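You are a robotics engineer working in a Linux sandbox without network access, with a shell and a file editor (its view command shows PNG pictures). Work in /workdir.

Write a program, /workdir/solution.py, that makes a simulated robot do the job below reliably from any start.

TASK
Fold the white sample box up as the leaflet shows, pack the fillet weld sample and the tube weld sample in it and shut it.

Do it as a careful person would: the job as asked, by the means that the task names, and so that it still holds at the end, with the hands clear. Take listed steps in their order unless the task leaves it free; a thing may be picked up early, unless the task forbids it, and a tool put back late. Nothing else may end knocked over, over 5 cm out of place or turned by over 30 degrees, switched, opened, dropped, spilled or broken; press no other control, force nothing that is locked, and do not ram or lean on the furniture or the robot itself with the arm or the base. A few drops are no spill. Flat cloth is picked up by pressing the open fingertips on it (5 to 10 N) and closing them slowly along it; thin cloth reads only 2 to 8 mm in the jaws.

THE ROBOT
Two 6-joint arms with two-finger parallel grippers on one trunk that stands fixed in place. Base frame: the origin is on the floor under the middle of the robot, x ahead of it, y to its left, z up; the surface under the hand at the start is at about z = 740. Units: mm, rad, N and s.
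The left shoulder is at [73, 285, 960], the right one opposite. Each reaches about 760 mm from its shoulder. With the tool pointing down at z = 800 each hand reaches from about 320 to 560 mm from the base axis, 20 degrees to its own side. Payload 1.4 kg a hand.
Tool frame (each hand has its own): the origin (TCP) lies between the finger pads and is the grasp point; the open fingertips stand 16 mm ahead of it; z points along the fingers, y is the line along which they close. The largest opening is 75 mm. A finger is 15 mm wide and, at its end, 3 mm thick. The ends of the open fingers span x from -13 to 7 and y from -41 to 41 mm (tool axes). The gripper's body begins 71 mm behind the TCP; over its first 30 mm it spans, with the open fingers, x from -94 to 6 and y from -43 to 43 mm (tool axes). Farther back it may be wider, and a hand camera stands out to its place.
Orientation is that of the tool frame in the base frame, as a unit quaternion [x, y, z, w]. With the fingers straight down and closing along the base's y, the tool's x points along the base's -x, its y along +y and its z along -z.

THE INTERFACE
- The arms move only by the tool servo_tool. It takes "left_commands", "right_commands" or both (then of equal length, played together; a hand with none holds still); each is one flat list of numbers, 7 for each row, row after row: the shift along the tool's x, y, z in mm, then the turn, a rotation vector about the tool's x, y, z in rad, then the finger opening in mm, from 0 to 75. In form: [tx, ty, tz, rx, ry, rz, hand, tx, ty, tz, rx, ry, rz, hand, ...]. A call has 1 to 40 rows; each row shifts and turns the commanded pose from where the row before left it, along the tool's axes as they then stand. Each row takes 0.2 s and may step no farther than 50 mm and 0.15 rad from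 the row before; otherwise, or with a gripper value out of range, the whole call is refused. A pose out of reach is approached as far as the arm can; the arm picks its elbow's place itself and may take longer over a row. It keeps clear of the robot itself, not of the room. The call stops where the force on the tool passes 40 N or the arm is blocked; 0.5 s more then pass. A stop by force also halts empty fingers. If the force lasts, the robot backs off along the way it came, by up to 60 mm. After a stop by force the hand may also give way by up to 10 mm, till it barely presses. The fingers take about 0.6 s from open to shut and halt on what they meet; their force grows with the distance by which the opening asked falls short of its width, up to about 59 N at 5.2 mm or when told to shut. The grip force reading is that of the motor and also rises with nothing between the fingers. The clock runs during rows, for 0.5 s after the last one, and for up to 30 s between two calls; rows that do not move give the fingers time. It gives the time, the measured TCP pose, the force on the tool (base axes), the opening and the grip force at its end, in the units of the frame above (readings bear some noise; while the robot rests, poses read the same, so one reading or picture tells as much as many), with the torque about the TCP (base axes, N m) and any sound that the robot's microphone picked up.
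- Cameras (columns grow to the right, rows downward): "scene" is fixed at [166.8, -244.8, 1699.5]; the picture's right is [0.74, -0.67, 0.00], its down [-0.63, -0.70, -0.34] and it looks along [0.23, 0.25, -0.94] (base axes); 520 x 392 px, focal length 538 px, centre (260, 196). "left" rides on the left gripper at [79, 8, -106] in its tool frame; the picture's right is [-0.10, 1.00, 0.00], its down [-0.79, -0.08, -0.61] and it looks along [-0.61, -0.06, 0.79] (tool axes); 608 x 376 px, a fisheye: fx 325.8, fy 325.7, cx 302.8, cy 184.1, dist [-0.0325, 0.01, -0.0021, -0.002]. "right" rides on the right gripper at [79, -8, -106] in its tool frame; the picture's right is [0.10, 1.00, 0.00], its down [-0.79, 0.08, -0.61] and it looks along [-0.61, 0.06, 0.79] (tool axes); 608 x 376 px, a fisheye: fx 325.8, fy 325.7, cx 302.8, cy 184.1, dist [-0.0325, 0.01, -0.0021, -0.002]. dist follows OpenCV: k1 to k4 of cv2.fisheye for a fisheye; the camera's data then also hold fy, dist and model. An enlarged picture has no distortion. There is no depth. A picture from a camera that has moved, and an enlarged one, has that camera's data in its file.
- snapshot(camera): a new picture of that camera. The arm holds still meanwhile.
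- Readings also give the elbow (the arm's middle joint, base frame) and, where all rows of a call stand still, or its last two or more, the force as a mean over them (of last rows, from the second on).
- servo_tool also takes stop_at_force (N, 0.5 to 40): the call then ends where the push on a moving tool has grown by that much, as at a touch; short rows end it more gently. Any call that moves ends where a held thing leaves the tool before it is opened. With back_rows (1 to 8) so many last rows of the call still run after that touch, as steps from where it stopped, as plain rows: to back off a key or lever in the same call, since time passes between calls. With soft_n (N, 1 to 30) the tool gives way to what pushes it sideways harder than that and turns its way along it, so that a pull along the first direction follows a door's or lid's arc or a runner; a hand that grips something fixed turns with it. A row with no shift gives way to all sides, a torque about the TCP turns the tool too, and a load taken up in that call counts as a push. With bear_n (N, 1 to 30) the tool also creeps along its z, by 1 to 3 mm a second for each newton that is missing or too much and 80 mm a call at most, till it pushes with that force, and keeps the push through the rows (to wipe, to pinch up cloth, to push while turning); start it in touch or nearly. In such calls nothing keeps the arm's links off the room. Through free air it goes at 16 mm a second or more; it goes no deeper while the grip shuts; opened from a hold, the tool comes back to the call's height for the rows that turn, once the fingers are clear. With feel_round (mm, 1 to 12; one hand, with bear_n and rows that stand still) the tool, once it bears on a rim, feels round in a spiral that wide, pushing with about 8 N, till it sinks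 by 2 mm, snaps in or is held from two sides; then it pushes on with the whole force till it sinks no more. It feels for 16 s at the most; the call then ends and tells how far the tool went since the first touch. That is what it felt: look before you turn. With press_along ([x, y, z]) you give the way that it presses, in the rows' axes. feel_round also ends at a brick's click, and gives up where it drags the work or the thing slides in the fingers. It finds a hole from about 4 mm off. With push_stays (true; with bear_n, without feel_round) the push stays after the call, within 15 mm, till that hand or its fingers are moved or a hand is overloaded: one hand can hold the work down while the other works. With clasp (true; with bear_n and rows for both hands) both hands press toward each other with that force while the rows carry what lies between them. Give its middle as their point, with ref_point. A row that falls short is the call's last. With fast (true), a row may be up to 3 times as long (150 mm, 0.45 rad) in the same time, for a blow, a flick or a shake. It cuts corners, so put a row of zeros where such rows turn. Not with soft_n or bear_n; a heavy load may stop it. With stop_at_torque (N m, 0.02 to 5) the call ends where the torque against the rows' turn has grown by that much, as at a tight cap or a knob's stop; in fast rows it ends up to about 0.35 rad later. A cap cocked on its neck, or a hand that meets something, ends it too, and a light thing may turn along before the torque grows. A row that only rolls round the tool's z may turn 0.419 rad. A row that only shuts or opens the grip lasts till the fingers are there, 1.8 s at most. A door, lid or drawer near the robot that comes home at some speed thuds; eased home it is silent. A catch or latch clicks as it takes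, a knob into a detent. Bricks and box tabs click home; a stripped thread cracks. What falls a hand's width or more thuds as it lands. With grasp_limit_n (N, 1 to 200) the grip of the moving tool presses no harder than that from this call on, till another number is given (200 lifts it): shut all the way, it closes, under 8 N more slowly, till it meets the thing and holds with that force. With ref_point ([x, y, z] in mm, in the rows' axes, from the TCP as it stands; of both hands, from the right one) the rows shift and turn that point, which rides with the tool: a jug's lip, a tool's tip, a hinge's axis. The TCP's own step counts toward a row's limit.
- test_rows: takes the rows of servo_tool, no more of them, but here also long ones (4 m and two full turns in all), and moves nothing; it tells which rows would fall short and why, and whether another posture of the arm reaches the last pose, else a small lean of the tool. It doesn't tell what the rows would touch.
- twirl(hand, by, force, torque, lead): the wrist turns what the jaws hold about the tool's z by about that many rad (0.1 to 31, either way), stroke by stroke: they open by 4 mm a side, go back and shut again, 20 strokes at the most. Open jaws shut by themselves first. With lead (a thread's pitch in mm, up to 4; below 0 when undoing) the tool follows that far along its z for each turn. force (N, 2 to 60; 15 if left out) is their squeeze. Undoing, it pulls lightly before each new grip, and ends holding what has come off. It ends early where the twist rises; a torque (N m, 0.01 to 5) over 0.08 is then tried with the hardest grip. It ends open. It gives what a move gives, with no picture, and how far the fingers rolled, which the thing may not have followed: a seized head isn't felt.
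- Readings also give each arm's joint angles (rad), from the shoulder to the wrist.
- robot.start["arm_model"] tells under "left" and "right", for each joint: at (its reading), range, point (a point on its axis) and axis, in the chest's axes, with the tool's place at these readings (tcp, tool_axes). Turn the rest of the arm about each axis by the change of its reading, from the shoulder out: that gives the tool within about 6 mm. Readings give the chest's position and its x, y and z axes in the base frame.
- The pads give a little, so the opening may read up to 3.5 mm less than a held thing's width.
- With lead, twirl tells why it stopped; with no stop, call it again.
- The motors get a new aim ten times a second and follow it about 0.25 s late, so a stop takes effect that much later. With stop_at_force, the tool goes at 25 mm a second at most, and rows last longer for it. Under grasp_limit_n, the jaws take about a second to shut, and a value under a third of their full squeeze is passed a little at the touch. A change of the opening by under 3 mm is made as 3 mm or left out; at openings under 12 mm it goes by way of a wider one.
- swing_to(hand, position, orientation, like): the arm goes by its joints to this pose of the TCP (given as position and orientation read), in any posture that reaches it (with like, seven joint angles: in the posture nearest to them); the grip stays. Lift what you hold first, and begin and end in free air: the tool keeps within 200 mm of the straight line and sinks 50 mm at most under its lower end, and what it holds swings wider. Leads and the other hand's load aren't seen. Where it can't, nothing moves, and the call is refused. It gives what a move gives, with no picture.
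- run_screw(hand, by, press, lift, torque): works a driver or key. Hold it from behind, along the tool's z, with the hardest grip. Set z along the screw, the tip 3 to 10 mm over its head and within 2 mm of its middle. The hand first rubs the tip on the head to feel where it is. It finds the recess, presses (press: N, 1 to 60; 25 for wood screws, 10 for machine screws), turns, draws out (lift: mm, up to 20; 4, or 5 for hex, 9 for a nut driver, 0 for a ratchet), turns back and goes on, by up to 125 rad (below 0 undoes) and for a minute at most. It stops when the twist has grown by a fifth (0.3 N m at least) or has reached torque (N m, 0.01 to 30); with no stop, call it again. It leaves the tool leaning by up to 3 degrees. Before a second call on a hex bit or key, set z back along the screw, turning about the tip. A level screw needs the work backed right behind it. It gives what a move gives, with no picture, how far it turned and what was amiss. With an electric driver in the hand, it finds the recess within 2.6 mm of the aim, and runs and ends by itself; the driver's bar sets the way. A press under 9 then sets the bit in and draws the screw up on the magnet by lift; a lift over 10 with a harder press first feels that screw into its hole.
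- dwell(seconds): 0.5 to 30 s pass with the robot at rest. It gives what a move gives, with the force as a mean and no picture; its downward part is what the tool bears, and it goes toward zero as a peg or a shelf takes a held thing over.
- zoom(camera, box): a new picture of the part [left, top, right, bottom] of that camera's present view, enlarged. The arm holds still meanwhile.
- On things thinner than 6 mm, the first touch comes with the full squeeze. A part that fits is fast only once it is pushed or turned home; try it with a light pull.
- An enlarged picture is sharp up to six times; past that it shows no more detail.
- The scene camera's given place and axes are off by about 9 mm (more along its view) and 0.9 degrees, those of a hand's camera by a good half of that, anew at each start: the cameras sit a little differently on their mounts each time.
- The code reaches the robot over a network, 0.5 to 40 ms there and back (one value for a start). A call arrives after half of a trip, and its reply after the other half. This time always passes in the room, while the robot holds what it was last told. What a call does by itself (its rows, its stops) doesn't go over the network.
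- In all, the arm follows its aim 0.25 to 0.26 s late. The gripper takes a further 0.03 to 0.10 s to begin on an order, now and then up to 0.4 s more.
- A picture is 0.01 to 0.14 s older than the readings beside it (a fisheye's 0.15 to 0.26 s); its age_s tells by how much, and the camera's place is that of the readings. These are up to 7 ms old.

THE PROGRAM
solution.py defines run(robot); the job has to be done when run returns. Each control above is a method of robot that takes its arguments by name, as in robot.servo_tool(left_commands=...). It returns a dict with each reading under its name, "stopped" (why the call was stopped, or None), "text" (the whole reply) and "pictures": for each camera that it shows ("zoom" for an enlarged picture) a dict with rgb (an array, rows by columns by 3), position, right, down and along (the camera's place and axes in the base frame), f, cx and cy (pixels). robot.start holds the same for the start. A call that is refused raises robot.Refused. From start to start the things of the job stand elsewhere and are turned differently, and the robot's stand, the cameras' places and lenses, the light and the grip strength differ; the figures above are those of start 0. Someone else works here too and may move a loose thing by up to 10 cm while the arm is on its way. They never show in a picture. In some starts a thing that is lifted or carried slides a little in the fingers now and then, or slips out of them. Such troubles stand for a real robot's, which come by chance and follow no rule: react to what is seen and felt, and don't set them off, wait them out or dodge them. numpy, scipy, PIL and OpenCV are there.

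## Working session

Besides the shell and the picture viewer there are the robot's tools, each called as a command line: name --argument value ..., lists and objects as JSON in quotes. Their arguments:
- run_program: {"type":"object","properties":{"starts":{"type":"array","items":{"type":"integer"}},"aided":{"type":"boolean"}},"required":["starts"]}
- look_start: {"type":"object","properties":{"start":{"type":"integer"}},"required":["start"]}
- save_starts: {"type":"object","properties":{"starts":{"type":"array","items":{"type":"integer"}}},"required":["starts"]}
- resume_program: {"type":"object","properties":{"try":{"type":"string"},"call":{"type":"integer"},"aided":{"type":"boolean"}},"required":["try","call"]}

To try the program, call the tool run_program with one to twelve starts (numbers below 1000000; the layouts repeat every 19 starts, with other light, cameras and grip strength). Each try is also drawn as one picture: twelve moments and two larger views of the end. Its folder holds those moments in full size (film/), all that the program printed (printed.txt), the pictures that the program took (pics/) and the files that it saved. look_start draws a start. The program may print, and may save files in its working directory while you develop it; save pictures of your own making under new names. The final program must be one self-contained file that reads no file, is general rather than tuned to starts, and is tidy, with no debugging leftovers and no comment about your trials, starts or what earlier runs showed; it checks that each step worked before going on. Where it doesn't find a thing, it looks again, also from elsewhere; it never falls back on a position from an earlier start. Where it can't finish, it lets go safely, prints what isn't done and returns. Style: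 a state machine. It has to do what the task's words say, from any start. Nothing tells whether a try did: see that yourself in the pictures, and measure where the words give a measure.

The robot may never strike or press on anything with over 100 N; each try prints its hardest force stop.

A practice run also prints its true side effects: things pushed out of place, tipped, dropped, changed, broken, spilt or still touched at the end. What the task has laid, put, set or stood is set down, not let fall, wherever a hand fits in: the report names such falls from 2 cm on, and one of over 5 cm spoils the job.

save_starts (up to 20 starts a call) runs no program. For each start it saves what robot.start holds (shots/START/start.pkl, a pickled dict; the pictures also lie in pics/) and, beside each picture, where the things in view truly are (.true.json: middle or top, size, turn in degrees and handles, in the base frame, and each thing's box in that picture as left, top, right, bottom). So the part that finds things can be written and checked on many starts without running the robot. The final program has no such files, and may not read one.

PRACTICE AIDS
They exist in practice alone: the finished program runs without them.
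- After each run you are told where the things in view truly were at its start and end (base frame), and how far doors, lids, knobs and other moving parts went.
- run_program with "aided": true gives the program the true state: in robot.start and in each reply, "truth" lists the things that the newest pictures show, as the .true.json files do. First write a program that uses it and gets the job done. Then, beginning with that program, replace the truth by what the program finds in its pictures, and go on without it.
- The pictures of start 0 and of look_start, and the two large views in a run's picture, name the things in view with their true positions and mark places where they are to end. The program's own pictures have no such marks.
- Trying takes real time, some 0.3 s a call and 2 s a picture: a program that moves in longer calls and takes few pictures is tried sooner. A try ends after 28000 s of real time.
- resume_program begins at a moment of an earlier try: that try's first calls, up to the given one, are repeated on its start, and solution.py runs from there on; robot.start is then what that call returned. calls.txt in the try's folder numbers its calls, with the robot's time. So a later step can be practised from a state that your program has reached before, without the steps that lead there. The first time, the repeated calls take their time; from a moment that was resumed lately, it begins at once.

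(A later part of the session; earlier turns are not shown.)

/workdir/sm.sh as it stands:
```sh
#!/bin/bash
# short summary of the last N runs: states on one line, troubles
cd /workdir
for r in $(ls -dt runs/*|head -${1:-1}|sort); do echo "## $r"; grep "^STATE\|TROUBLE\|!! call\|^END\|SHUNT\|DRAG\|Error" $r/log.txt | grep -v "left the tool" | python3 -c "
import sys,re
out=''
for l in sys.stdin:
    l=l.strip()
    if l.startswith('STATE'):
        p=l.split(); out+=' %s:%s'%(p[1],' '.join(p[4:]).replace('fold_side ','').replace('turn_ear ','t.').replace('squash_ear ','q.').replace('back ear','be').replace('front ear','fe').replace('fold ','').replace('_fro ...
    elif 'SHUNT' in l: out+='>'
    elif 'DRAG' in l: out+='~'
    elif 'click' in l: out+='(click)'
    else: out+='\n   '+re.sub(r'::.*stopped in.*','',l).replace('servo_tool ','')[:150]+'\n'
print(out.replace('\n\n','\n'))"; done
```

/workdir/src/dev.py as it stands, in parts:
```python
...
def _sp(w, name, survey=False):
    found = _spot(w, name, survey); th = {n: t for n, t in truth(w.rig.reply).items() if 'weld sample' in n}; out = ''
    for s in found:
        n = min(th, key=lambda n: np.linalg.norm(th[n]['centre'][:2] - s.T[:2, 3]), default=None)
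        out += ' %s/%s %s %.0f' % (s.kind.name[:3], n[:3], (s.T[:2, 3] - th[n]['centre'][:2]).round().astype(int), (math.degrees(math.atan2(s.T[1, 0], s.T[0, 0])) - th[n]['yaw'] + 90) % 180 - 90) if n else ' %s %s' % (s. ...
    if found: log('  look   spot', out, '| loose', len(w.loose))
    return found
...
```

```bash
cd /workdir; ./sm.sh 8 | uniq | cut -c1-620; for r in runs/101*; do grep -a '^END' $r/log.txt | cut -c1-170; done
```

```text
## runs/101_start21
 0:survey 35:side+~ 69:side+~ 118:side-> 164:side- 181:t.be+ 196:q.be+ 208:t.be- 228:q.be- 250:t.fe+ 267:q.fe+ 279:t.fe- 296:q.fe- 308:front 340:nudge side+ 356:nudge side- 372:roll(click) 418:pack 442:pack 467:wing+> 507:wing->
   !! call 543 stopped in row 3 (right hand): the arm was blocked (hand on something outside); the commanded pose is now the measured one 
   TROUBLE 543 the right hand was stopped at its work: stopped in row 3 (right hand): the arm was blocked (hand on something outside); the commanded pose
 551:wing- 583:flap 617:raise 641:shut 668:check
   END t1180 cpu178 None S+=91 S-=90 F=90 T=84 I=95 B=88 L=94 w-=91 fl=85

## runs/101_start24
 0:survey 35:side+~ 81:side+ 107:side+ 123:side+ 140:side-> 189:t.be+> 216:q.be+ 228:t.be- 238:q.be+ 258:q.be- 270:t.fe+ 287:q.fe+ 299:t.fe- 316:q.fe- 328:front 358:nudge side+ 374:nudge side- 390:roll(click) 421:pack 445:pack 461:wing+> 497:wing-> 538:flap 570:raise 594:shut 635:check
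   END t1159 cpu183 None S+=90 S-=90 be-=90 fe-=90 F=90 T=84 I=96 B=88 L=94 w+=90 w-=89 fl=86

## runs/101_start28
 0:survey 35:side+~ 81:side+ 108:side-> 156:t.be+> 183:q.be+ 195:t.be- 202:q.be- 214:t.fe+ 231:q.fe+ 243:t.fe-> 268:q.fe- 280:front 310:nudge side+
   !! call 320 None :: right hand out of reach, approached as far as the arm can: row 7 (row 7: the arm would meet the robot's body; short by 10.0 mm and
> 347:nudge side-
   !! call 371 None :: right hand out of reach, approached as far as the arm can: row 8 (row 8: the arm would meet the robot's body; short by 3.0 mm and 
 375:roll(click) 417:pack 447:pack 464:pack 479:wing+> 515:wing-> 559:flap> 597:raise 619:raise 635:shut 666:check
   END t1228 cpu221 None S+=89 S-=89 be-=90 F=90 T=82 I=97 B=88 L=92 w-=91 fl=88

## runs/101_start29
 0:survey 35:side+~~ 91:side+ 121:side+ 142:side-> 190:t.be+ 205:q.be+ 217:t.be- 224:q.be- 236:t.fe+ 253:q.fe+ 275:t.fe- 290:q.fe- 302:front 332:nudge side+> 356:nudge side-> 380:roll(click) 420:pack 451:pack 476:wing+> 512:wing-> 550:flap 584:raise 608:raise 624:shut 661:check
   END t1192 cpu174 None S+=89 S-=90 be-=90 F=90 T=84 I=96 B=88 L=91 w-=90 fl=88

## runs/101_start30
 0:survey 35:side+~ 81:side+ 112:side+ 144:side+ 171:side-> 221:t.be+> 248:q.be+ 260:t.be-> 287:q.be- 299:t.fe+> 324:q.fe+ 336:t.fe-> 361:q.fe- 374:front 407:nudge side+ 423:nudge side- 439:roll>
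   !! call 473 None :: right hand out of reach, approached as far as the arm can: row 1 (row 1: the arm can't take that pose from this posture; short by 
(click) 478:pack 497:pack 521:pack 537:wing+> 577:wing-> 615:flap 649:raise 673:shut 710:check
   END t1361 cpu250 None S+=91 S-=91 F=90 T=90 I=89 B=88 L=94 w-=90 fl=85

## runs/101_start32
 0:survey 35:side+~~ 84:side-> 134:t.be+> 161:q.be+ 173:t.be- 190:q.be- 213:t.fe+> 238:q.fe+ 250:t.fe-> 273:q.fe- 289:front 319:nudge side+ 335:nudge side- 349:roll(click) 383:pack 411:pack 429:wing+> 467:wing-> 510:flap 543:raise 567:raise 583:shut> 628:check
   END t1174 cpu184 None S+=90 S-=90 F=90 T=82 I=97 B=88 L=94 w-=90 fl=86

## runs/101_start33
 0:survey
   !! call 2 None :: head pan, tilt: [-0.045, 1.122]
   !! call 4 None :: head pan, tilt: [-0.045, 1.122]
   !! call 7 None :: head pan, tilt: [-0.045, 1.122]
   !! call 10 None :: head pan, tilt: [-0.045, 1.122]
   !! call 13 None :: head pan, tilt: [-0.045, 1.122]
   !! call 16 None :: head pan, tilt: [-0.045, 1.122]
   !! call 20 None :: head pan, tilt: [-0.045, 1.122]
   !! call 22 None :: head pan, tilt: [-0.045, 1.122]
   !! call 25 None :: head pan, tilt: [-0.045, 1.122]
   !! call 28 None :: head pan, tilt: [-0.045, 1.122]
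   !! call 31 None :: head pan, tilt: [-0.045, 1.122]
   !! call 35 None :: head pan, tilt: [-0.045, 1.122]
 35:side+
   !! call 37 None :: head pan, tilt: [-0.045, 1.122]
   !! call 39 None :: head pan, tilt: [-0.045, 1.122]
   !! call 40 None :: head pan, tilt: [-0.045, 1.122]
   !! call 42 None :: head pan, tilt: [-0.045, 1.122]
   !! call 45 None :: head pan, tilt: [-0.045, 1.122]
   !! call 46 None :: head pan, tilt: [-0.045, 1.122]
   !! call 47 None :: head pan, tilt: [-0.045, 1.122]
   !! call 48 None :: head pan, tilt: [-0.045, 1.122]
   !! call 49 None :: head pan, tilt: [-0.045, 1.122]
   !! call 50 None :: head pan, tilt: [-0.045, 1.122]
   !! call 51 None :: head pan, tilt: [-0.045, 1.122]
   !! call 52 None :: head pan, tilt: [-0.045, 1.122]
   !! call 53 None :: head pan, tilt: [-0.045, 1.122]
   !! call 54 None :: head pan, tilt: [-0.045, 1.122]
   !! call 55 None :: head pan, tilt: [-0.045, 1.122]
   !! call 56 None :: head pan, tilt: [-0.045, 1.122]
   !! call 57 None :: head pan, tilt: [-0.045, 1.122]
   !! call 58 None :: head pan, tilt: [-0.045, 1.122]
   !! call 59 None :: head pan, tilt: [-0.045, 1.122]
   !! call 60 None :: head pan, tilt: [-0.045, 1.122]
   !! call 63 None :: head pan, tilt: [-0.045, 1.122]
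 64:side+
   !! call 66 None :: head pan, tilt: [-0.045, 1.122]
   !! call 69 None :: head pan, tilt: [-0.045, 1.122]
   !! call 70 None :: head pan, tilt: [-0.045, 1.122]
   !! call 71 None :: head pan, tilt: [-0.045, 1.122]
   !! call 72 None :: head pan, tilt: [-0.045, 1.122]
   !! call 73 None :: head pan, tilt: [-0.045, 1.122]
   !! call 74 None :: head pan, tilt: [-0.045, 1.122]
   !! call 75 None :: head pan, tilt: [-0.045, 1.122]
   !! call 76 None :: head pan, tilt: [-0.045, 1.122]
   !! call 79 None :: head pan, tilt: [-0.045, 1.122]
 80:side-
   !! call 82 None :: head pan, tilt: [-0.045, 1.122]
   !! call 83 None :: head pan, tilt: [-0.045, 1.122]
   !! call 85 None :: head pan, tilt: [-0.045, 1.122]
   !! call 87 None :: head pan, tilt: [-0.045, 1.122]
   !! call 89 None :: head pan, tilt: [-0.045, 1.122]
   !! call 90 None :: head pan, tilt: [-0.045, 1.122]
   !! call 92 None :: head pan, tilt: [-0.045, 1.122]
   !! call 95 None :: head pan, tilt: [-0.045, 1.122]
   !! call 96 None :: head pan, tilt: [-0.045, 1.122]
   !! call 97 None :: head pan, tilt: [-0.045, 1.122]
   !! call 98 None :: head pan, tilt: [-0.045, 1.122]
   !! call 99 None :: head pan, tilt: [-0.045, 1.122]
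   !! call 100 None :: head pan, tilt: [-0.045, 1.122]
   !! call 101 None :: head pan, tilt: [-0.045, 1.122]
   !! call 102 None :: head pan, tilt: [-0.045, 1.122]
   !! call 103 None :: head pan, tilt: [-0.045, 1.122]
   !! call 104 None :: head pan, tilt: [-0.045, 1.122]
   !! call 105 None :: head pan, tilt: [-0.045, 1.122]
   !! call 106 None :: head pan, tilt: [-0.045, 1.122]
   !! call 107 None :: head pan, tilt: [-0.045, 1.122]
   !! call 108 None :: head pan, tilt: [-0.045, 1.122]
   !! call 109 None :: head pan, tilt: [-0.045, 1.122]
   !! call 110 None :: head pan, tilt: [-0.045, 1.122]
   !! call 111 None :: head pan, tilt: [-0.045, 1.122]
   !! call 112 None :: head pan, tilt: [-0.045, 1.122]
   !! call 113 None :: head pan, tilt: [-0.045, 1.122]
   !! call 114 None :: head pan, tilt: [-0.045, 1.122]
   !! call 115 None :: head pan, tilt: [-0.045, 1.122]
   !! call 116 None :: head pan, tilt: [-0.045, 1.122]
   !! call 119 None :: head pan, tilt: [-0.045, 1.122]
   !! call 122 None :: head pan, tilt: [-0.045, 1.122]
 123:t.be+
   !! call 125 None :: head pan, tilt: [-0.045, 1.122]
   !! call 126 None :: head pan, tilt: [-0.045, 1.122]
   !! call 128 None :: head pan, tilt: [-0.045, 1.122]
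   !! call 130 None :: head pan, tilt: [-0.045, 1.122]
   !! call 132 None :: head pan, tilt: [-0.045, 1.122]
   !! call 133 None :: head pan, tilt: [-0.045, 1.122]
   !! call 135 None :: head pan, tilt: [-0.045, 1.122]
   !! call 138 None :: head pan, tilt: [-0.045, 1.122]
   !! call 139 None :: head pan, tilt: [-0.045, 1.122]
 140:q.be+
   !! call 142 None :: head pan, tilt: [-0.045, 1.122]
   !! call 143 None :: head pan, tilt: [-0.045, 1.122]
   !! call 145 None :: head pan, tilt: [-0.045, 1.122]
   !! call 147 None :: head pan, tilt: [-0.045, 1.122]
   !! call 148 None :: head pan, tilt: [-0.045, 1.122]
   !! call 150 None :: head pan, tilt: [-0.045, 1.122]
   !! call 153 None :: head pan, tilt: [-0.045, 1.122]
   !! call 154 None :: head pan, tilt: [-0.045, 1.122]
   !! call 155 None :: head pan, tilt: [-0.045, 1.122]
   !! call 156 None :: head pan, tilt: [-0.045, 1.122]
   !! call 157 None :: head pan, tilt: [-0.045, 1.122]
   !! call 158 None :: head pan, tilt: [-0.045, 1.122]
   !! call 159 None :: head pan, tilt: [-0.045, 1.122]
   !! call 160 None :: head pan, tilt: [-0.045, 1.122]
   !! call 161 None :: head pan, tilt: [-0.045, 1.122]
   !! call 162 None :: head pan, tilt: [-0.045, 1.122]
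 163:q.be+
   !! call 165 None :: head pan, tilt: [-0.045, 1.122]
   !! call 168 None :: head pan, tilt: [-0.045, 1.122]
   !! call 169 None :: head pan, tilt: [-0.045, 1.122]
   !! call 170 None :: head pan, tilt: [-0.045, 1.122]
   !! call 171 None :: head pan, tilt: [-0.045, 1.122]
   !! call 172 None :: head pan, tilt: [-0.045, 1.122]
   !! call 173 None :: head pan, tilt: [-0.045, 1.122]
   !! call 174 None :: head pan, tilt: [-0.045, 1.122]
   !! call 175 None :: head pan, tilt: [-0.045, 1.122]
   !! call 176 None :: head pan, tilt: [-0.045, 1.122]
   !! call 177 None :: head pan, tilt: [-0.045, 1.122]
   !! call 178 None :: head pan, tilt: [-0.045, 1.122]
   !! call 180 None :: head pan, tilt: [-0.045, 1.122]
   !! call 181 None :: head pan, tilt: [-0.045, 1.122]
 182:q.be+
   !! call 184 None :: head pan, tilt: [-0.045, 1.122]
   !! call 187 None :: head pan, tilt: [-0.045, 1.122]
   !! call 188 None :: head pan, tilt: [-0.045, 1.122]
   !! call 189 None :: head pan, tilt: [-0.045, 1.122]
   !! call 190 None :: head pan, tilt: [-0.045, 1.122]
   !! call 191 None :: head pan, tilt: [-0.045, 1.122]
   !! call 192 None :: head pan, tilt: [-0.045, 1.122]
   !! call 193 None :: head pan, tilt: [-0.045, 1.122]
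 194:t.be->
   !! call 196 None :: head pan, tilt: [-0.045, 1.122]
   !! call 197 None :: head pan, tilt: [-0.045, 1.122]
   !! call 199 None :: head pan, tilt: [-0.045, 1.122]
   !! call 201 None :: head pan, tilt: [-0.045, 1.122]
   !! call 203 None :: head pan, tilt: [-0.045, 1.122]
   !! call 204 None :: head pan, tilt: [-0.045, 1.122]
   !! call 205 None :: head pan, tilt: [-0.045, 1.122]
   !! call 206 None :: head pan, tilt: [-0.045, 1.122]
   !! call 209 None :: head pan, tilt: [-0.045, 1.122]
   !! call 211 None :: head pan, tilt: [-0.045, 1.122]
   !! call 213 None :: head pan, tilt: [-0.045, 1.122]
   !! call 214 None :: head pan, tilt: [-0.045, 1.122]
   !! call 216 None :: head pan, tilt: [-0.045, 1.122]
   !! call 219 None :: head pan, tilt: [-0.045, 1.122]
   !! call 220 None :: head pan, tilt: [-0.045, 1.122]
 221:q.be->
   !! call 223 None :: head pan, tilt: [-0.045, 1.122]
   !! call 224 None :: head pan, tilt: [-0.045, 1.122]
   !! call 226 None :: head pan, tilt: [-0.045, 1.122]
   !! call 228 None :: head pan, tilt: [-0.045, 1.122]
   !! call 230 None :: head pan, tilt: [-0.045, 1.122]
   !! call 231 None :: head pan, tilt: [-0.045, 1.122]
   !! call 232 None :: head pan, tilt: [-0.045, 1.122]
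   !! call 233 None :: head pan, tilt: [-0.045, 1.122]
>
   !! call 236 None :: head pan, tilt: [-0.045, 1.122]
   !! call 238 None :: head pan, tilt: [-0.045, 1.122]
   !! call 239 None :: head pan, tilt: [-0.045, 1.122]
   !! call 240 None :: head pan, tilt: [-0.045, 1.122]
   !! call 241 None :: head pan, tilt: [-0.045, 1.122]
   !! call 244 None :: head pan, tilt: [-0.045, 1.122]
   !! call 246 None :: head pan, tilt: [-0.045, 1.122]
   !! call 247 None :: head pan, tilt: [-0.045, 1.122]
   !! call 249 None :: head pan, tilt: [-0.045, 1.122]
   !! call 252 None :: head pan, tilt: [-0.045, 1.122]
   !! call 253 None :: head pan, tilt: [-0.045, 1.122]
   !! call 254 None :: head pan, tilt: [-0.045, 1.122]
   !! call 255 None :: head pan, tilt: [-0.045, 1.122]
   !! call 256 None :: head pan, tilt: [-0.045, 1.122]
   !! call 257 None :: head pan, tilt: [-0.045, 1.122]
   !! call 258 None :: head pan, tilt: [-0.045, 1.122]
 259:q.be-
   !! call 261 None :: head pan, tilt: [-0.045, 1.122]
   !! call 264 None :: head pan, tilt: [-0.045, 1.122]
   !! call 265 None :: head pan, tilt: [-0.045, 1.122]
   !! call 266 None :: head pan, tilt: [-0.045, 1.122]
   !! call 267 None :: head pan, tilt: [-0.045, 1.122]
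   !! call 268 None :: head pan, tilt: [-0.045, 1.122]
   !! call 269 None :: head pan, tilt: [-0.045, 1.122]
   !! call 270 None :: head pan, tilt: [-0.045, 1.122]
 271:t.fe+>
   !! call 273 None :: head pan, tilt: [-0.045, 1.122]
   !! call 274 None :: head pan, tilt: [-0.045, 1.122]
   !! call 276 None :: head pan, tilt: [-0.045, 1.122]
   !! call 278 None :: head pan, tilt: [-0.045, 1.122]
   !! call 280 None :: head pan, tilt: [-0.045, 1.122]
   !! call 281 None :: head pan, tilt: [-0.045, 1.122]
   !! call 282 None :: head pan, tilt: [-0.045, 1.122]
   !! call 283 None :: head pan, tilt: [-0.045, 1.122]
   TROUBLE 284 no room to work on the front ear+
 284:t.fe->
   !! call 286 None :: head pan, tilt: [-0.045, 1.122]
   !! call 288 None :: head pan, tilt: [-0.045, 1.122]
   !! call 289 None :: head pan, tilt: [-0.045, 1.122]
   !! call 290 None :: head pan, tilt: [-0.045, 1.122]
   !! call 291 None :: head pan, tilt: [-0.045, 1.122]
   !! call 294 None :: head pan, tilt: [-0.045, 1.122]
   !! call 296 None :: head pan, tilt: [-0.045, 1.122]
   !! call 298 None :: head pan, tilt: [-0.045, 1.122]
   !! call 299 None :: head pan, tilt: [-0.045, 1.122]
   !! call 301 None :: head pan, tilt: [-0.045, 1.122]
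   !! call 304 None :: head pan, tilt: [-0.045, 1.122]
   !! call 305 None :: head pan, tilt: [-0.045, 1.122]
 306:t.fe+>
   !! call 308 None :: head pan, tilt: [-0.045, 1.122]
   !! call 309 None :: head pan, tilt: [-0.045, 1.122]
   !! call 311 None :: head pan, tilt: [-0.045, 1.122]
   !! call 313 None :: head pan, tilt: [-0.045, 1.122]
   !! call 314 None :: head pan, tilt: [-0.045, 1.122]
   !! call 315 None :: head pan, tilt: [-0.045, 1.122]
   !! call 316 None :: head pan, tilt: [-0.045, 1.122]
   !! call 319 None :: head pan, tilt: [-0.045, 1.122]
   !! call 321 None :: head pan, tilt: [-0.045, 1.122]
   !! call 323 None :: head pan, tilt: [-0.045, 1.122]
   !! call 324 None :: head pan, tilt: [-0.045, 1.122]
   !! call 326 None :: head pan, tilt: [-0.045, 1.122]
   !! call 329 None :: head pan, tilt: [-0.045, 1.122]
   !! call 330 None :: head pan, tilt: [-0.045, 1.122]
 331:q.fe+
   !! call 333 None :: head pan, tilt: [-0.045, 1.122]
   !! call 336 None :: head pan, tilt: [-0.045, 1.122]
   !! call 337 None :: head pan, tilt: [-0.045, 1.122]
   !! call 338 None :: head pan, tilt: [-0.045, 1.122]
   !! call 339 None :: head pan, tilt: [-0.045, 1.122]
   !! call 340 None :: head pan, tilt: [-0.045, 1.122]
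   !! call 341 None :: head pan, tilt: [-0.045, 1.122]
   !! call 342 None :: head pan, tilt: [-0.045, 1.122]
   !! call 343 None :: head pan, tilt: [-0.045, 1.122]
   !! call 344 None :: head pan, tilt: [-0.045, 1.122]
 345:q.fe-
   !! call 347 None :: head pan, tilt: [-0.045, 1.122]
   !! call 348 None :: head pan, tilt: [-0.045, 1.122]
< truncated lines 268-299 >
...2]
   !! call 396 None :: head pan, tilt: [-0.045, 1.122]
   !! call 397 None :: head pan, tilt: [-0.045, 1.122]
   !! call 398 None :: head pan, tilt: [-0.045, 1.122]
   !! call 399 None :: head pan, tilt: [-0.045, 1.122]
   !! call 400 None :: head pan, tilt: [-0.045, 1.122]
   !! call 401 None :: head pan, tilt: [-0.045, 1.122]
   !! call 402 None :: head pan, tilt: [-0.045, 1.122]
   !! call 403 None :: head pan, tilt: [-0.045, 1.122]
   !! call 404 None :: head pan, tilt: [-0.045, 1.122]
 405:nudge side+
   !! call 407 None :: head pan, tilt: [-0.045, 1.122]
   !! call 408 None :: head pan, tilt: [-0.045, 1.122]
   !! call 410 None :: head pan, tilt: [-0.045, 1.122]
   !! call 412 None :: head pan, tilt: [-0.045, 1.122]
   !! call 414 None :: head pan, tilt: [-0.045, 1.122]
   !! call 415 None :: head pan, tilt: [-0.045, 1.122]
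   !! call 417 None :: head pan, tilt: [-0.045, 1.122]
   !! call 420 None :: head pan, tilt: [-0.045, 1.122]
 421:nudge side->
   !! call 423 None :: head pan, tilt: [-0.045, 1.122]
   !! call 424 None :: head pan, tilt: [-0.045, 1.122]
   !! call 426 None :: head pan, tilt: [-0.045, 1.122]
   !! call 428 None :: head pan, tilt: [-0.045, 1.122]
   !! call 430 None :: head pan, tilt: [-0.045, 1.122]
   !! call 431 None :: head pan, tilt: [-0.045, 1.122]
   !! call 432 None :: head pan, tilt: [-0.045, 1.122]
   !! call 433 None :: head pan, tilt: [-0.045, 1.122]
   !! call 436 None :: head pan, tilt: [-0.045, 1.122]
   !! call 438 None :: head pan, tilt: [-0.045, 1.122]
   !! call 439 None :: head pan, tilt: [-0.045, 1.122]
   !! call 441 None :: head pan, tilt: [-0.045, 1.122]
   !! call 444 None :: head pan, tilt: [-0.045, 1.122]
 445:roll>
   !! call 447 None :: head pan, tilt: [-0.045, 1.122]
   !! call 448 None :: head pan, tilt: [-0.045, 1.122]
   !! call 450 None :: head pan, tilt: [-0.045, 1.122]
   !! call 452 None :: head pan, tilt: [-0.045, 1.122]
   !! call 453 None :: head pan, tilt: [-0.045, 1.122]
   !! call 454 None :: head pan, tilt: [-0.045, 1.122]
   !! call 455 None :: head pan, tilt: [-0.045, 1.122]
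   !! call 458 None :: head pan, tilt: [-0.045, 1.122]
   !! call 460 None :: head pan, tilt: [-0.045, 1.122]
   !! call 461 None :: head pan, tilt: [-0.045, 1.122]
   !! call 463 None :: head pan, tilt: [-0.045, 1.122]
   !! call 466 None :: head pan, tilt: [-0.045, 1.122]
   !! call 467 None :: head pan, tilt: [-0.045, 1.122]
   !! call 468 None :: head pan, tilt: [-0.045, 1.122]
   !! call 469 None :: head pan, tilt: [-0.045, 1.122]
   !! call 470 None :: head pan, tilt: [-0.045, 1.122]
   !! call 471 None :: head pan, tilt: [-0.045, 1.122]
   !! call 472 None :: head pan, tilt: [-0.045, 1.122]
   !! call 473 None :: head pan, tilt: [-0.045, 1.122]
   !! call 474 None :: head pan, tilt: [-0.045, 1.122]
   !! call 475 None :: head pan, tilt: [-0.045, 1.122]
   !! call 476 None :: head pan, tilt: [-0.045, 1.122]
   !! call 477 None :: head pan, tilt: [-0.045, 1.122]
   !! call 478 None :: head pan, tilt: [-0.045, 1.122]
   !! call 479 None :: head pan, tilt: [-0.045, 1.122]
(click)
   !! call 481 None :: head pan, tilt: [-0.045, 1.122]
 481:pack
   !! call 483 None :: head pan, tilt: [-0.045, 1.122]
   !! call 484 None :: head pan, tilt: [-0.045, 1.122]
   !! call 486 None :: head pan, tilt: [-0.045, 1.122]
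   !! call 488 None :: head pan, tilt: [-0.045, 1.122]
   !! call 490 None :: head pan, tilt: [-0.045, 1.122]
   !! call 491 None :: head pan, tilt: [-0.045, 1.122]
   !! call 492 None :: head pan, tilt: [-0.045, 1.122]
   !! call 493 None :: head pan, tilt: [-0.045, 1.122]
   !! call 494 None :: head pan, tilt: [-0.045, 1.122]
   !! call 495 None :: head pan, tilt: [-0.045, 1.122]
   !! call 496 None :: head pan, tilt: [-0.045, 1.122]
   !! call 498 None :: head pan, tilt: [-0.045, 1.122]
   !! call 500 None :: head pan, tilt: [-0.045, 1.122]
   !! call 501 None :: head pan, tilt: [-0.045, 1.122]
   !! call 504 None :: head pan, tilt: [-0.045, 1.122]
 505:pack
   !! call 507 None :: head pan, tilt: [-0.045, 1.122]
   !! call 509 None :: head pan, tilt: [-0.045, 1.122]
   !! call 510 None :: head pan, tilt: [-0.045, 1.122]
   !! call 511 None :: head pan, tilt: [-0.045, 1.122]
   !! call 512 None :: head pan, tilt: [-0.045, 1.122]
   !! call 513 None :: head pan, tilt: [-0.045, 1.122]
   !! call 514 None :: head pan, tilt: [-0.045, 1.122]
   !! call 515 None :: head pan, tilt: [-0.045, 1.122]
   !! call 517 None :: head pan, tilt: [-0.045, 1.122]
   !! call 519 None :: head pan, tilt: [-0.045, 1.122]
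   !! call 520 None :: head pan, tilt: [-0.045, 1.122]
 521:wing+>
   !! call 523 None :: head pan, tilt: [-0.045, 1.122]
   !! call 525 None :: head pan, tilt: [-0.045, 1.122]
   !! call 526 None :: head pan, tilt: [-0.045, 1.122]
   !! call 527 None :: head pan, tilt: [-0.045, 1.122]
   !! call 528 None :: head pan, tilt: [-0.045, 1.122]
   !! call 531 None :: head pan, tilt: [-0.045, 1.122]
   !! call 533 None :: head pan, tilt: [-0.045, 1.122]
   !! call 534 None :: head pan, tilt: [-0.045, 1.122]
   !! call 536 None :: head pan, tilt: [-0.045, 1.122]
   !! call 539 None :: head pan, tilt: [-0.045, 1.122]
   !! call 540 None :: head pan, tilt: [-0.045, 1.122]
   !! call 541 None :: head pan, tilt: [-0.045, 1.122]
   !! call 542 None :: head pan, tilt: [-0.045, 1.122]
   !! call 543 None :: head pan, tilt: [-0.045, 1.122]
   !! call 544 None :: head pan, tilt: [-0.045, 1.122]
   !! call 545 None :: head pan, tilt: [-0.045, 1.122]
   !! call 546 None :: head pan, tilt: [-0.045, 1.122]
   !! call 547 None :: head pan, tilt: [-0.045, 1.122]
   !! call 548 None :: head pan, tilt: [-0.045, 1.122]
   !! call 549 None :: head pan, tilt: [-0.045, 1.122]
   !! call 550 None :: head pan, tilt: [-0.045, 1.122]
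   !! call 551 None :: head pan, tilt: [-0.045, 1.122]
   !! call 552 None :: head pan, tilt: [-0.045, 1.122]
   !! call 553 None :: head pan, tilt: [-0.045, 1.122]
   !! call 554 None :: head pan, tilt: [-0.045, 1.122]
   !! call 555 None :: head pan, tilt: [-0.045, 1.122]
 556:wing->
   !! call 558 None :: head pan, tilt: [-0.045, 1.122]
   !! call 559 None :: head pan, tilt: [-0.045, 1.122]
   !! call 561 None :: head pan, tilt: [-0.045, 1.122]
   !! call 563 None :: head pan, tilt: [-0.045, 1.122]
   !! call 564 None :: head pan, tilt: [-0.045, 1.122]
   !! call 565 None :: head pan, tilt: [-0.045, 1.122]
   !! call 566 None :: head pan, tilt: [-0.045, 1.122]
   !! call 569 None :: head pan, tilt: [-0.045, 1.122]
   !! call 571 None :: head pan, tilt: [-0.045, 1.122]
   !! call 573 None :: head pan, tilt: [-0.045, 1.122]
   !! call 574 None :: head pan, tilt: [-0.045, 1.122]
   !! call 576 None :: head pan, tilt: [-0.045, 1.122]
   !! call 579 None :: head pan, tilt: [-0.045, 1.122]
   !! call 580 None :: head pan, tilt: [-0.045, 1.122]
   !! call 581 None :: head pan, tilt: [-0.045, 1.122]
   !! call 582 None :: head pan, tilt: [-0.045, 1.122]
   !! call 583 None :: head pan, tilt: [-0.045, 1.122]
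   !! call 584 None :: head pan, tilt: [-0.045, 1.122]
   !! call 585 None :: head pan, tilt: [-0.045, 1.122]
   !! call 586 None :: head pan, tilt: [-0.045, 1.122]
   !! call 587 None :: head pan, tilt: [-0.045, 1.122]
   !! call 588 None :: head pan, tilt: [-0.045, 1.122]
   !! call 589 None :: head pan, tilt: [-0.045, 1.122]
   !! call 590 stopped in row 3 (right hand): the arm was blocked (hand on something outside); the commanded pose is now the measured one 
   TROUBLE 590 the right hand was stopped at its work: stopped in row 3 (right hand): the arm was blocked (hand on something outside); the commanded pose
   !! call 591 None :: head pan, tilt: [-0.045, 1.122]
   !! call 593 None :: head pan, tilt: [-0.045, 1.122]
   !! call 595 None :: head pan, tilt: [-0.045, 1.122]
   !! call 597 None :: head pan, tilt: [-0.045, 1.122]
 598:wing->
   !! call 600 None :: head pan, tilt: [-0.045, 1.122]
   !! call 602 None :: head pan, tilt: [-0.045, 1.122]
   !! call 604 None :: head pan, tilt: [-0.045, 1.122]
   !! call 605 None :: head pan, tilt: [-0.045, 1.122]
   !! call 606 None :: head pan, tilt: [-0.045, 1.122]
   !! call 607 None :: head pan, tilt: [-0.045, 1.122]
   !! call 610 None :: head pan, tilt: [-0.045, 1.122]
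   !! call 612 None :: head pan, tilt: [-0.045, 1.122]
   !! call 614 None :: head pan, tilt: [-0.045, 1.122]
   !! call 615 None :: head pan, tilt: [-0.045, 1.122]
   !! call 617 None :: head pan, tilt: [-0.045, 1.122]
   !! call 620 None :: head pan, tilt: [-0.045, 1.122]
   !! call 621 None :: head pan, tilt: [-0.045, 1.122]
   !! call 622 None :: head pan, tilt: [-0.045, 1.122]
   !! call 623 None :: head pan, tilt: [-0.045, 1.122]
   !! call 624 None :: head pan, tilt: [-0.045, 1.122]
   !! call 625 None :: head pan, tilt: [-0.045, 1.122]
   !! call 626 None :: head pan, tilt: [-0.045, 1.122]
   !! call 627 None :: head pan, tilt: [-0.045, 1.122]
   !! call 628 None :: head pan, tilt: [-0.045, 1.122]
   !! call 629 None :: head pan, tilt: [-0.045, 1.122]
   !! call 630 None :: head pan, tilt: [-0.045, 1.122]
   !! call 631 None :: head pan, tilt: [-0.045, 1.122]
   !! call 632 None :: head pan, tilt: [-0.045, 1.122]
   !! call 633 None :: head pan, tilt: [-0.045, 1.122]
   !! call 634 None :: head pan, tilt: [-0.045, 1.122]
   !! call 635 None :: head pan, tilt: [-0.045, 1.122]
   !! call 636 None :: head pan, tilt: [-0.045, 1.122]
   !! call 637 None :: head pan, tilt: [-0.045, 1.122]
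   !! call 638 None :: head pan, tilt: [-0.045, 1.122]
   !! call 639 None :: head pan, tilt: [-0.045, 1.122]
   !! call 640 None :: head pan, tilt: [-0.045, 1.122]
   !! call 641 None :: head pan, tilt: [-0.045, 1.122]
 642:flap
   !! call 644 None :: head pan, tilt: [-0.045, 1.122]
   !! call 645 None :: head pan, tilt: [-0.045, 1.122]
   !! call 647 None :: head pan, tilt: [-0.045, 1.122]
   !! call 649 None :: head pan, tilt: [-0.045, 1.122]
   !! call 651 None :: head pan, tilt: [-0.045, 1.122]
   !! call 652 None :: head pan, tilt: [-0.045, 1.122]
   !! call 654 None :: head pan, tilt: [-0.045, 1.122]
   !! call 657 None :: head pan, tilt: [-0.045, 1.122]
   !! call 658 None :: head pan, tilt: [-0.045, 1.122]
   !! call 659 None :: head pan, tilt: [-0.045, 1.122]
   !! call 660 None :: head pan, tilt: [-0.045, 1.122]
   !! call 661 None :: head pan, tilt: [-0.045, 1.122]
   !! call 662 None :: head pan, tilt: [-0.045, 1.122]
   !! call 663 None :: head pan, tilt: [-0.045, 1.122]
   !! call 664 None :: head pan, tilt: [-0.045, 1.122]
   !! call 665 None :: head pan, tilt: [-0.045, 1.122]
   !! call 666 None :: head pan, tilt: [-0.045, 1.122]
   !! call 667 None :: head pan, tilt: [-0.045, 1.122]
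   !! call 668 None :: head pan, tilt: [-0.045, 1.122]
   !! call 669 None :: head pan, tilt: [-0.045, 1.122]
   !! call 670 None :: head pan, tilt: [-0.045, 1.122]
   !! call 671 None :: head pan, tilt: [-0.045, 1.122]
   !! call 672 None :: head pan, tilt: [-0.045, 1.122]
 673:raise>
   !! call 675 None :: head pan, tilt: [-0.045, 1.122]
   !! call 676 None :: head pan, tilt: [-0.045, 1.122]
   !! call 678 None :: head pan, tilt: [-0.045, 1.122]
   !! call 680 None :: head pan, tilt: [-0.045, 1.122]
   !! call 681 None :: head pan, tilt: [-0.045, 1.122]
   !! call 682 None :: head pan, tilt: [-0.045, 1.122]
   !! call 683 None :: head pan, tilt: [-0.045, 1.122]
   !! call 686 None :: head pan, tilt: [-0.045, 1.122]
   !! call 688 None :: head pan, tilt: [-0.045, 1.122]
   !! call 689 None :: head pan, tilt: [-0.045, 1.122]
   !! call 691 None :: head pan, tilt: [-0.045, 1.122]
   !! call 694 None :: head pan, tilt: [-0.045, 1.122]
   !! call 695 None :: head pan, tilt: [-0.045, 1.122]
   !! call 696 None :: head pan, tilt: [-0.045, 1.122]
   !! call 697 None :: head pan, tilt: [-0.045, 1.122]
   !! call 698 None :: head pan, tilt: [-0.045, 1.122]
   !! call 699 None :: head pan, tilt: [-0.045, 1.122]
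   !! call 700 None :: head pan, tilt: [-0.045, 1.122]
   !! call 701 None :: head pan, tilt: [-0.045, 1.122]
   !! call 702 None :: head pan, tilt: [-0.045, 1.122]
   !! call 703 None :: head pan, tilt: [-0.045, 1.122]
   !! call 704 None :: head pan, tilt: [-0.045, 1.122]
 705:shut>
   !! call 707 None :: head pan, tilt: [-0.045, 1.122]
   !! call 708 None :: head pan, tilt: [-0.045, 1.122]
   !! call 710 None :: head pan, tilt: [-0.045, 1.122]
   !! call 712 None :: head pan, tilt: [-0.045, 1.122]
   !! call 713 None :: head pan, tilt: [-0.045, 1.122]
   !! call 714 None :: head pan, tilt: [-0.045, 1.122]
   !! call 715 None :: head pan, tilt: [-0.045, 1.122]
   !! call 718 None :: head pan, tilt: [-0.045, 1.122]
   !! call 720 None :: head pan, tilt: [-0.045, 1.122]
   !! call 721 None :: head pan, tilt: [-0.045, 1.122]
   !! call 723 None :: head pan, tilt: [-0.045, 1.122]
   !! call 726 None :: head pan, tilt: [-0.045, 1.122]
   !! call 727 None :: head pan, tilt: [-0.045, 1.122]
   !! call 728 None :: head pan, tilt: [-0.045, 1.122]
   !! call 729 None :: head pan, tilt: [-0.045, 1.122]
   !! call 730 None :: head pan, tilt: [-0.045, 1.122]
   !! call 731 None :: head pan, tilt: [-0.045, 1.122]
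   !! call 732 None :: head pan, tilt: [-0.045, 1.122]
   !! call 733 None :: head pan, tilt: [-0.045, 1.122]
   !! call 734 None :: head pan, tilt: [-0.045, 1.122]
   !! call 735 None :: head pan, tilt: [-0.045, 1.122]
   !! call 736 None :: head pan, tilt: [-0.045, 1.122]
   !! call 737 None :: head pan, tilt: [-0.045, 1.122]
   !! call 738 None :: head pan, tilt: [-0.045, 1.122]
   !! call 739 None :: head pan, tilt: [-0.045, 1.122]
   !! call 740 None :: head pan, tilt: [-0.045, 1.122]
   !! call 741 None :: head pan, tilt: [-0.045, 1.122]
   !! call 743 None :: head pan, tilt: [-0.045, 1.122]
   !! call 745 None :: head pan, tilt: [-0.045, 1.122]
 747:check
   !! call 749 None :: head pan, tilt: [-0.045, 1.122]
   !! call 752 None :: head pan, tilt: [-0.045, 1.122]
   !! call 755 None :: head pan, tilt: [-0.045, 1.122]
   END t1393 cpu197 None S+=90 S-=90 be-=94 F=90 T=82 I=97 B=88 L=93 w-=90

## runs/101_start34
 0:survey 35:side+~ 77:side-> 124:t.be+> 149:q.be+ 171:t.be-> 198:q.be- 211:t.fe+ 228:q.fe+ 242:t.fe-> 267:q.fe- 279:front 311:nudge side+> 335:nudge side- 349:roll(click) 384:pack 408:pack 431:wing+> 467:wing-> 505:flap 538:raise 562:shut 602:check
   END t1102 cpu169 None S+=91 S-=90 fe-=90 F=90 T=82 I=97 B=88 L=94 w+=90 w-=89 fl=86

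END t1180 cpu178 None S+=91 S-=90 F=90 T=84 I=95 B=88 L=94 w-=91 fl=85
END t1159 cpu183 None S+=90 S-=90 be-=90 fe-=90 F=90 T=84 I=96 B=88 L=94 w+=90 w-=89 fl=86
END t1228 cpu221 None S+=89 S-=89 be-=90 F=90 T=82 I=97 B=88 L=92 w-=91 fl=88
END t1192 cpu174 None S+=89 S-=90 be-=90 F=90 T=84 I=96 B=88 L=91 w-=90 fl=88
END t1361 cpu250 None S+=91 S-=91 F=90 T=90 I=89 B=88 L=94 w-=90 fl=85
END t1174 cpu184 None S+=90 S-=90 F=90 T=82 I=97 B=88 L=94 w-=90 fl=86
END t1393 cpu197 None S+=90 S-=90 be-=94 F=90 T=82 I=97 B=88 L=93 w-=90
END t1102 cpu169 None S+=91 S-=90 fe-=90 F=90 T=82 I=97 B=88 L=94 w+=90 w-=89 fl=86
```

```bash
cd /workdir && cat src/i_pack.py; for r in runs/101*; do echo $r; grep -a -A14 'STATE.*pack' $r/log.txt | grep -a 'spot\|!!' | cut -c1-100 | tr '\n' ';' | sed 's/  look   spot//g; s/| loose//g' | cut -c1-330; echo; done
```

```text
# Places (x, y, turn) in the box; the first two go together, and so do the last two.
BERTHS = [(0, -32, 0), (0, 40, 0), (-34, 8, 90), (34, 8, 90)]
CARRY_HEIGHT, SIGHT_HEIGHT, PICK_OPENING = 95.0, 85.0, 50.0


def grip(kind, finger, slant, lean=0.0, skew=0.0):
    """The tool's pose in a sample's frame, with the fingers' lowest corner just clear of what is under them."""
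    R = about(UP, skew) @ about(LENGTHWISE, lean) @ about(CROSSWISE, slant) @ aim(-UP, finger * CROSSWISE)
    T = finger_at(np.zeros(3), R)
    ends = np.vstack([(FINGER_END + [0, kind.thickness / 2 + 6, 0]) * [1, s, 1] for s in (1, -1)])
    return pose(p=(kind.clearance - apply(T, ends)[:, 2].min()) * UP) @ T


def about_end(kind, tilt, lean):
    """A sample tipped along and across its length, resting on its lowest edge."""
    rise = kind.size[:2] / 2 @ np.abs(np.sin(np.radians([tilt, lean])))
    return pose(about(CROSSWISE, tilt) @ about(LENGTHWISE, lean), rise * UP)


class Carry:
    """A way to pack a sample: the hand, its grip in the sample's frame, its pose in the box frame, and where the sample then lies."""

    def __init__(self, hand, pick, place, packed):
        self.hand, self.pick, self.place, self.packed = hand, pick, place, packed


def plan_carry(crew, thing):
    """The easiest way to take a sample to a free berth; None if there is none."""
    world, card, kind = crew.world, crew.card(), thing.kind
    others = [other.moved(world.box) for other in world.packed] + [other for other in world.loose if other is not thing]
    others = np.vstack([world.table.obstacles] + [other.points() for other in others])
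    berths = [Sample(kind, on_table(x, y, turn + flip, CARD)) for x, y, turn in BERTHS for flip in (0, 180)]
    berths = [b for b in berths if np.linalg.norm(b.moved(world.box).points()[:, None, :2] - others[:, :2], axis=-1).min(initial=99) > 14]
    grips = list(itertools.product((1, -1), range(-40, 41, 10)))
    turns = list(itertools.product((0, 12, -12, 24, -24), (0, 14, -14, 28, -28)))
    picks = np.array([[grip(kind, *one, *turn) for turn in turns] for one in grips])
    pick_cost = np.array([[(slant / 20) ** 2 + (lean / 8) ** 2 + (skew / 10) ** 2 for lean, skew in turns] for _, slant in grips])
    ends = list(itertools.product(berths, (0, 10, -10), (0, 10, -10)))
    sets = np.array([[berth.T @ about_end(kind, tilt, lean) @ grip(kind, *one) for berth, tilt, lean in ends] for one in grips])
    set_cost = np.array([(tilt / 5) ** 2 + (lean / 5) ** 2 for _, tilt, lean in ends])

    def room(hand, T, opening, height):
        flat = T.reshape(-1, 4, 4)
        stops = [Poses(world, hand, hovering(flat, h), opening, NO_PUSH) for h in (0, height)]
        gaps = [np.minimum.reduce([p.room, p.gap_to(card, 6), p.gap_to(others, 8)]) for p in stops]
        return np.minimum(*gaps).reshape(T.shape[:2])

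    best = (np.inf, None)
    for hand in HANDS if berths else ():
        taking = pick_cost + tightness(room(hand, thing.T @ picks, PICK_OPENING, SIGHT_HEIGHT))
        if np.isfinite(taking).any():
            setting = set_cost + tightness(room(hand, world.box @ sets, kind.thickness + 14, CARRY_HEIGHT))
            total = taking.min(1) + setting.min(1)
            g = total.argmin()
            if total[g] < best[0]:
                k = setting[g].argmin()
                best = (total[g], Carry(hand, picks[g, taking[g].argmin()], sets[g, k], ends[k][0]))
    return best[1]


def sight(crew, hand, thing):
    """The sample as a hand's camera now finds it, turned the same way round; None if it is nowhere near."""
    for _ in crew.looks(hand, thing.T[:3, 3]):
        found = [new for new in crew.world.spot(hand) if new.distance(thing) < 130 and new.score > 0.7]
        if found:
            new = min(found, key=thing.distance)
            new.T = new.T @ on_table(0, 0, 180 * (new.T[:3, 0] @ thing.T[:3, 0] < 0))
            return new
    return None


def carry(crew, thing, plan):
    """Grips a sample and sets it down in the box; True if it was still held when it got there."""
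    world, rig, hand, wide, T = crew.world, crew.rig, plan.hand, PICK_OPENING, thing.T @ plan.pick

    def go(*ways, **options):
        return rig.move(hand, *[Way(world.reading_for(hand, w.T), w.opening, w.push, w.pace) for w in ways], **options)

    def holding():
        return 1.0 < rig.width[hand] < 42

    def set_down(T):
        go(Way(hovering(T, 10), 0.0, UP, 14), Way(T, 0.0, -2 * UP, 3), rest=2)
        held, loose = holding(), rig.width[hand] + 15
        go(Way(T, loose, pace=4), Way(T, loose), Way(hovering(T, CARRY_HEIGHT), loose, pace=14))
        return held

    go(Way(hovering(T, 22), wide, pace=16))
    rig.settle(hand)
    go(Way(T, wide, pace=6))
    go(Way(T, 0.0, pace=6), rest=4)
    if not holding():
        go(Way(T, wide, pace=8), Way(hovering(T, SIGHT_HEIGHT), wide, pace=16))
        return False
    go(Way(hovering(T, 10), 0.0, UP, 6), Way(hovering(T, SIGHT_HEIGHT), 0.0, UP, 16))
    try:
        crew.travel(hand, world.box @ hovering(plan.place, CARRY_HEIGHT), 0.0)
    except Trouble:
        if holding():
            crew.travel(hand, hovering(T, SIGHT_HEIGHT), 0.0)
            set_down(T)
        return False
    world.look(hand)
    return holding() and set_down(world.box @ plan.place)
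runs/101_start21
  fil/fil [ 0 -4] -1  2;  fil/fil [ 3 -1] -1  1;  tub/tub [ 0 -2] -1 fil/fil [-1 -1] 0  1;  tub/tub [-5  1] -1  1;  fil/fil [ 0 -1] -1 tub/tub [1 1] 0  0;  tub/tub [-2  0] 0 fil/fil [-2 -1] 0  0;  fil/fil [ 1 -2] 0 tub/tub [ 1 -1] 0  0;  tub/tub [-2  0] 0 fil/fil [-1 -2] 0  0;

runs/101_start24
  fil/fil [-4  2] -1  2;  tub/tub [-7  6] -0 fil/fil [0 2] 0  1;  tub/tub [-8  5] -2 fil/fil [-2  1] -2  1;  tub/tub [-4 -3] -0  1;  fil/fil [0 1] -2  0;

runs/101_start28
  fil/fil [0 1] 1  2;  fil/fil [0 2] 1  1;  fil/fil [-2  1] 1  1;  fil/fil [-3  1] 1  1;  tub/tub [-2 -1] -0  1;   !! call 456 servo_tool stopped in row 8 (right hand): the held thing left the tool; the commanded;  fil/fil [-4  2] 1  0;  tub/tub [-2  1] 0  1;  tub/tub [-3  2] 0  1;  tub/tub [-6  3] 1 fil/fil [-5  2] 1  0;

runs/101_start29
  fil/fil [ 8 -3] -1  2;   !! call 434 servo_tool stopped in row 3 (right hand): the held thing left the tool; the commanded;  fil/tub [  6 -16] -0 fil/fil [ 8 -2] -2  1;  tub/tub [ 4 -3] -0  1;  fil/fil [7 0] -2  0;  tub/tub [8 0] -0  0;  tub/tub [ 7 -3] -0  0;  tub/tub [ 7 -3] -0  0;

runs/101_start30
  fil/fil [6 4] 2  2;   !! call 492 servo_tool stopped in row 3 (right hand): the held thing left the tool; the commanded;  fil/fil [6 1] 1 tub/tub [1 4] 2  2;  fil/fil [ 4 -1] 1  2;  fil/fil [4 3] 0  1;  fil/fil [2 3] 0 fil/tub [ 16 -13] -0  1;  tub/tub [3 7] 2  1;  fil/fil [ 8 26] -2  1;  tub/tub [5 3] 1  1;  fil/fil [4 1] 0  

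runs/101_start32
  fil/fil [ 0 -2] 0 tub/fil [227 140] -58  2;  tub/tub [-1  1] 0 fil/fil [ 0 -1] -1  1;  tub/tub [-1  1] 0 fil/fil [ 1 -2] 0  1;  fil/fil [ 1 -1] 0  1;  tub/tub [-4 -5] 0  1;  fil/fil [ 1 -2] -1 tub/tub [ 1 -1] 0  0;

runs/101_start33
   !! call 483 servo_tool None :: head pan, tilt: [-0.045, 1.122];   !! call 484 servo_tool None :: head pan, tilt: [-0.045, 1.122];   !! call 486 servo_tool None :: head pan, tilt: [-0.045, 1.122];   !! call 488 servo_tool None :: head pan, tilt: [-0.045, 1.122];  fil/fil [-6  7] 0 tub/tub [-6  7] 0  2;   !! call 490 servo_tool

runs/101_start34
  fil/fil [-2 -5] -1 tub/tub [-5 -6] 1  2;  fil/fil [-1 -4] -0  1;  tub/tub [-5 -4] -0 fil/fil [ 1 -5] -0  1;  tub/tub [-1 -9] -0  1;  fil/fil [-2 -4] -0 tub/tub [-2 -3] -0  0;  tub/tub [ 0 -3] -2 fil/fil [-1 -3] -0  0;  tub/tub [-1 -2] -2 tub/tub [325 242] -83  0;  tub/tub [ 1 -3] -2  0;
```

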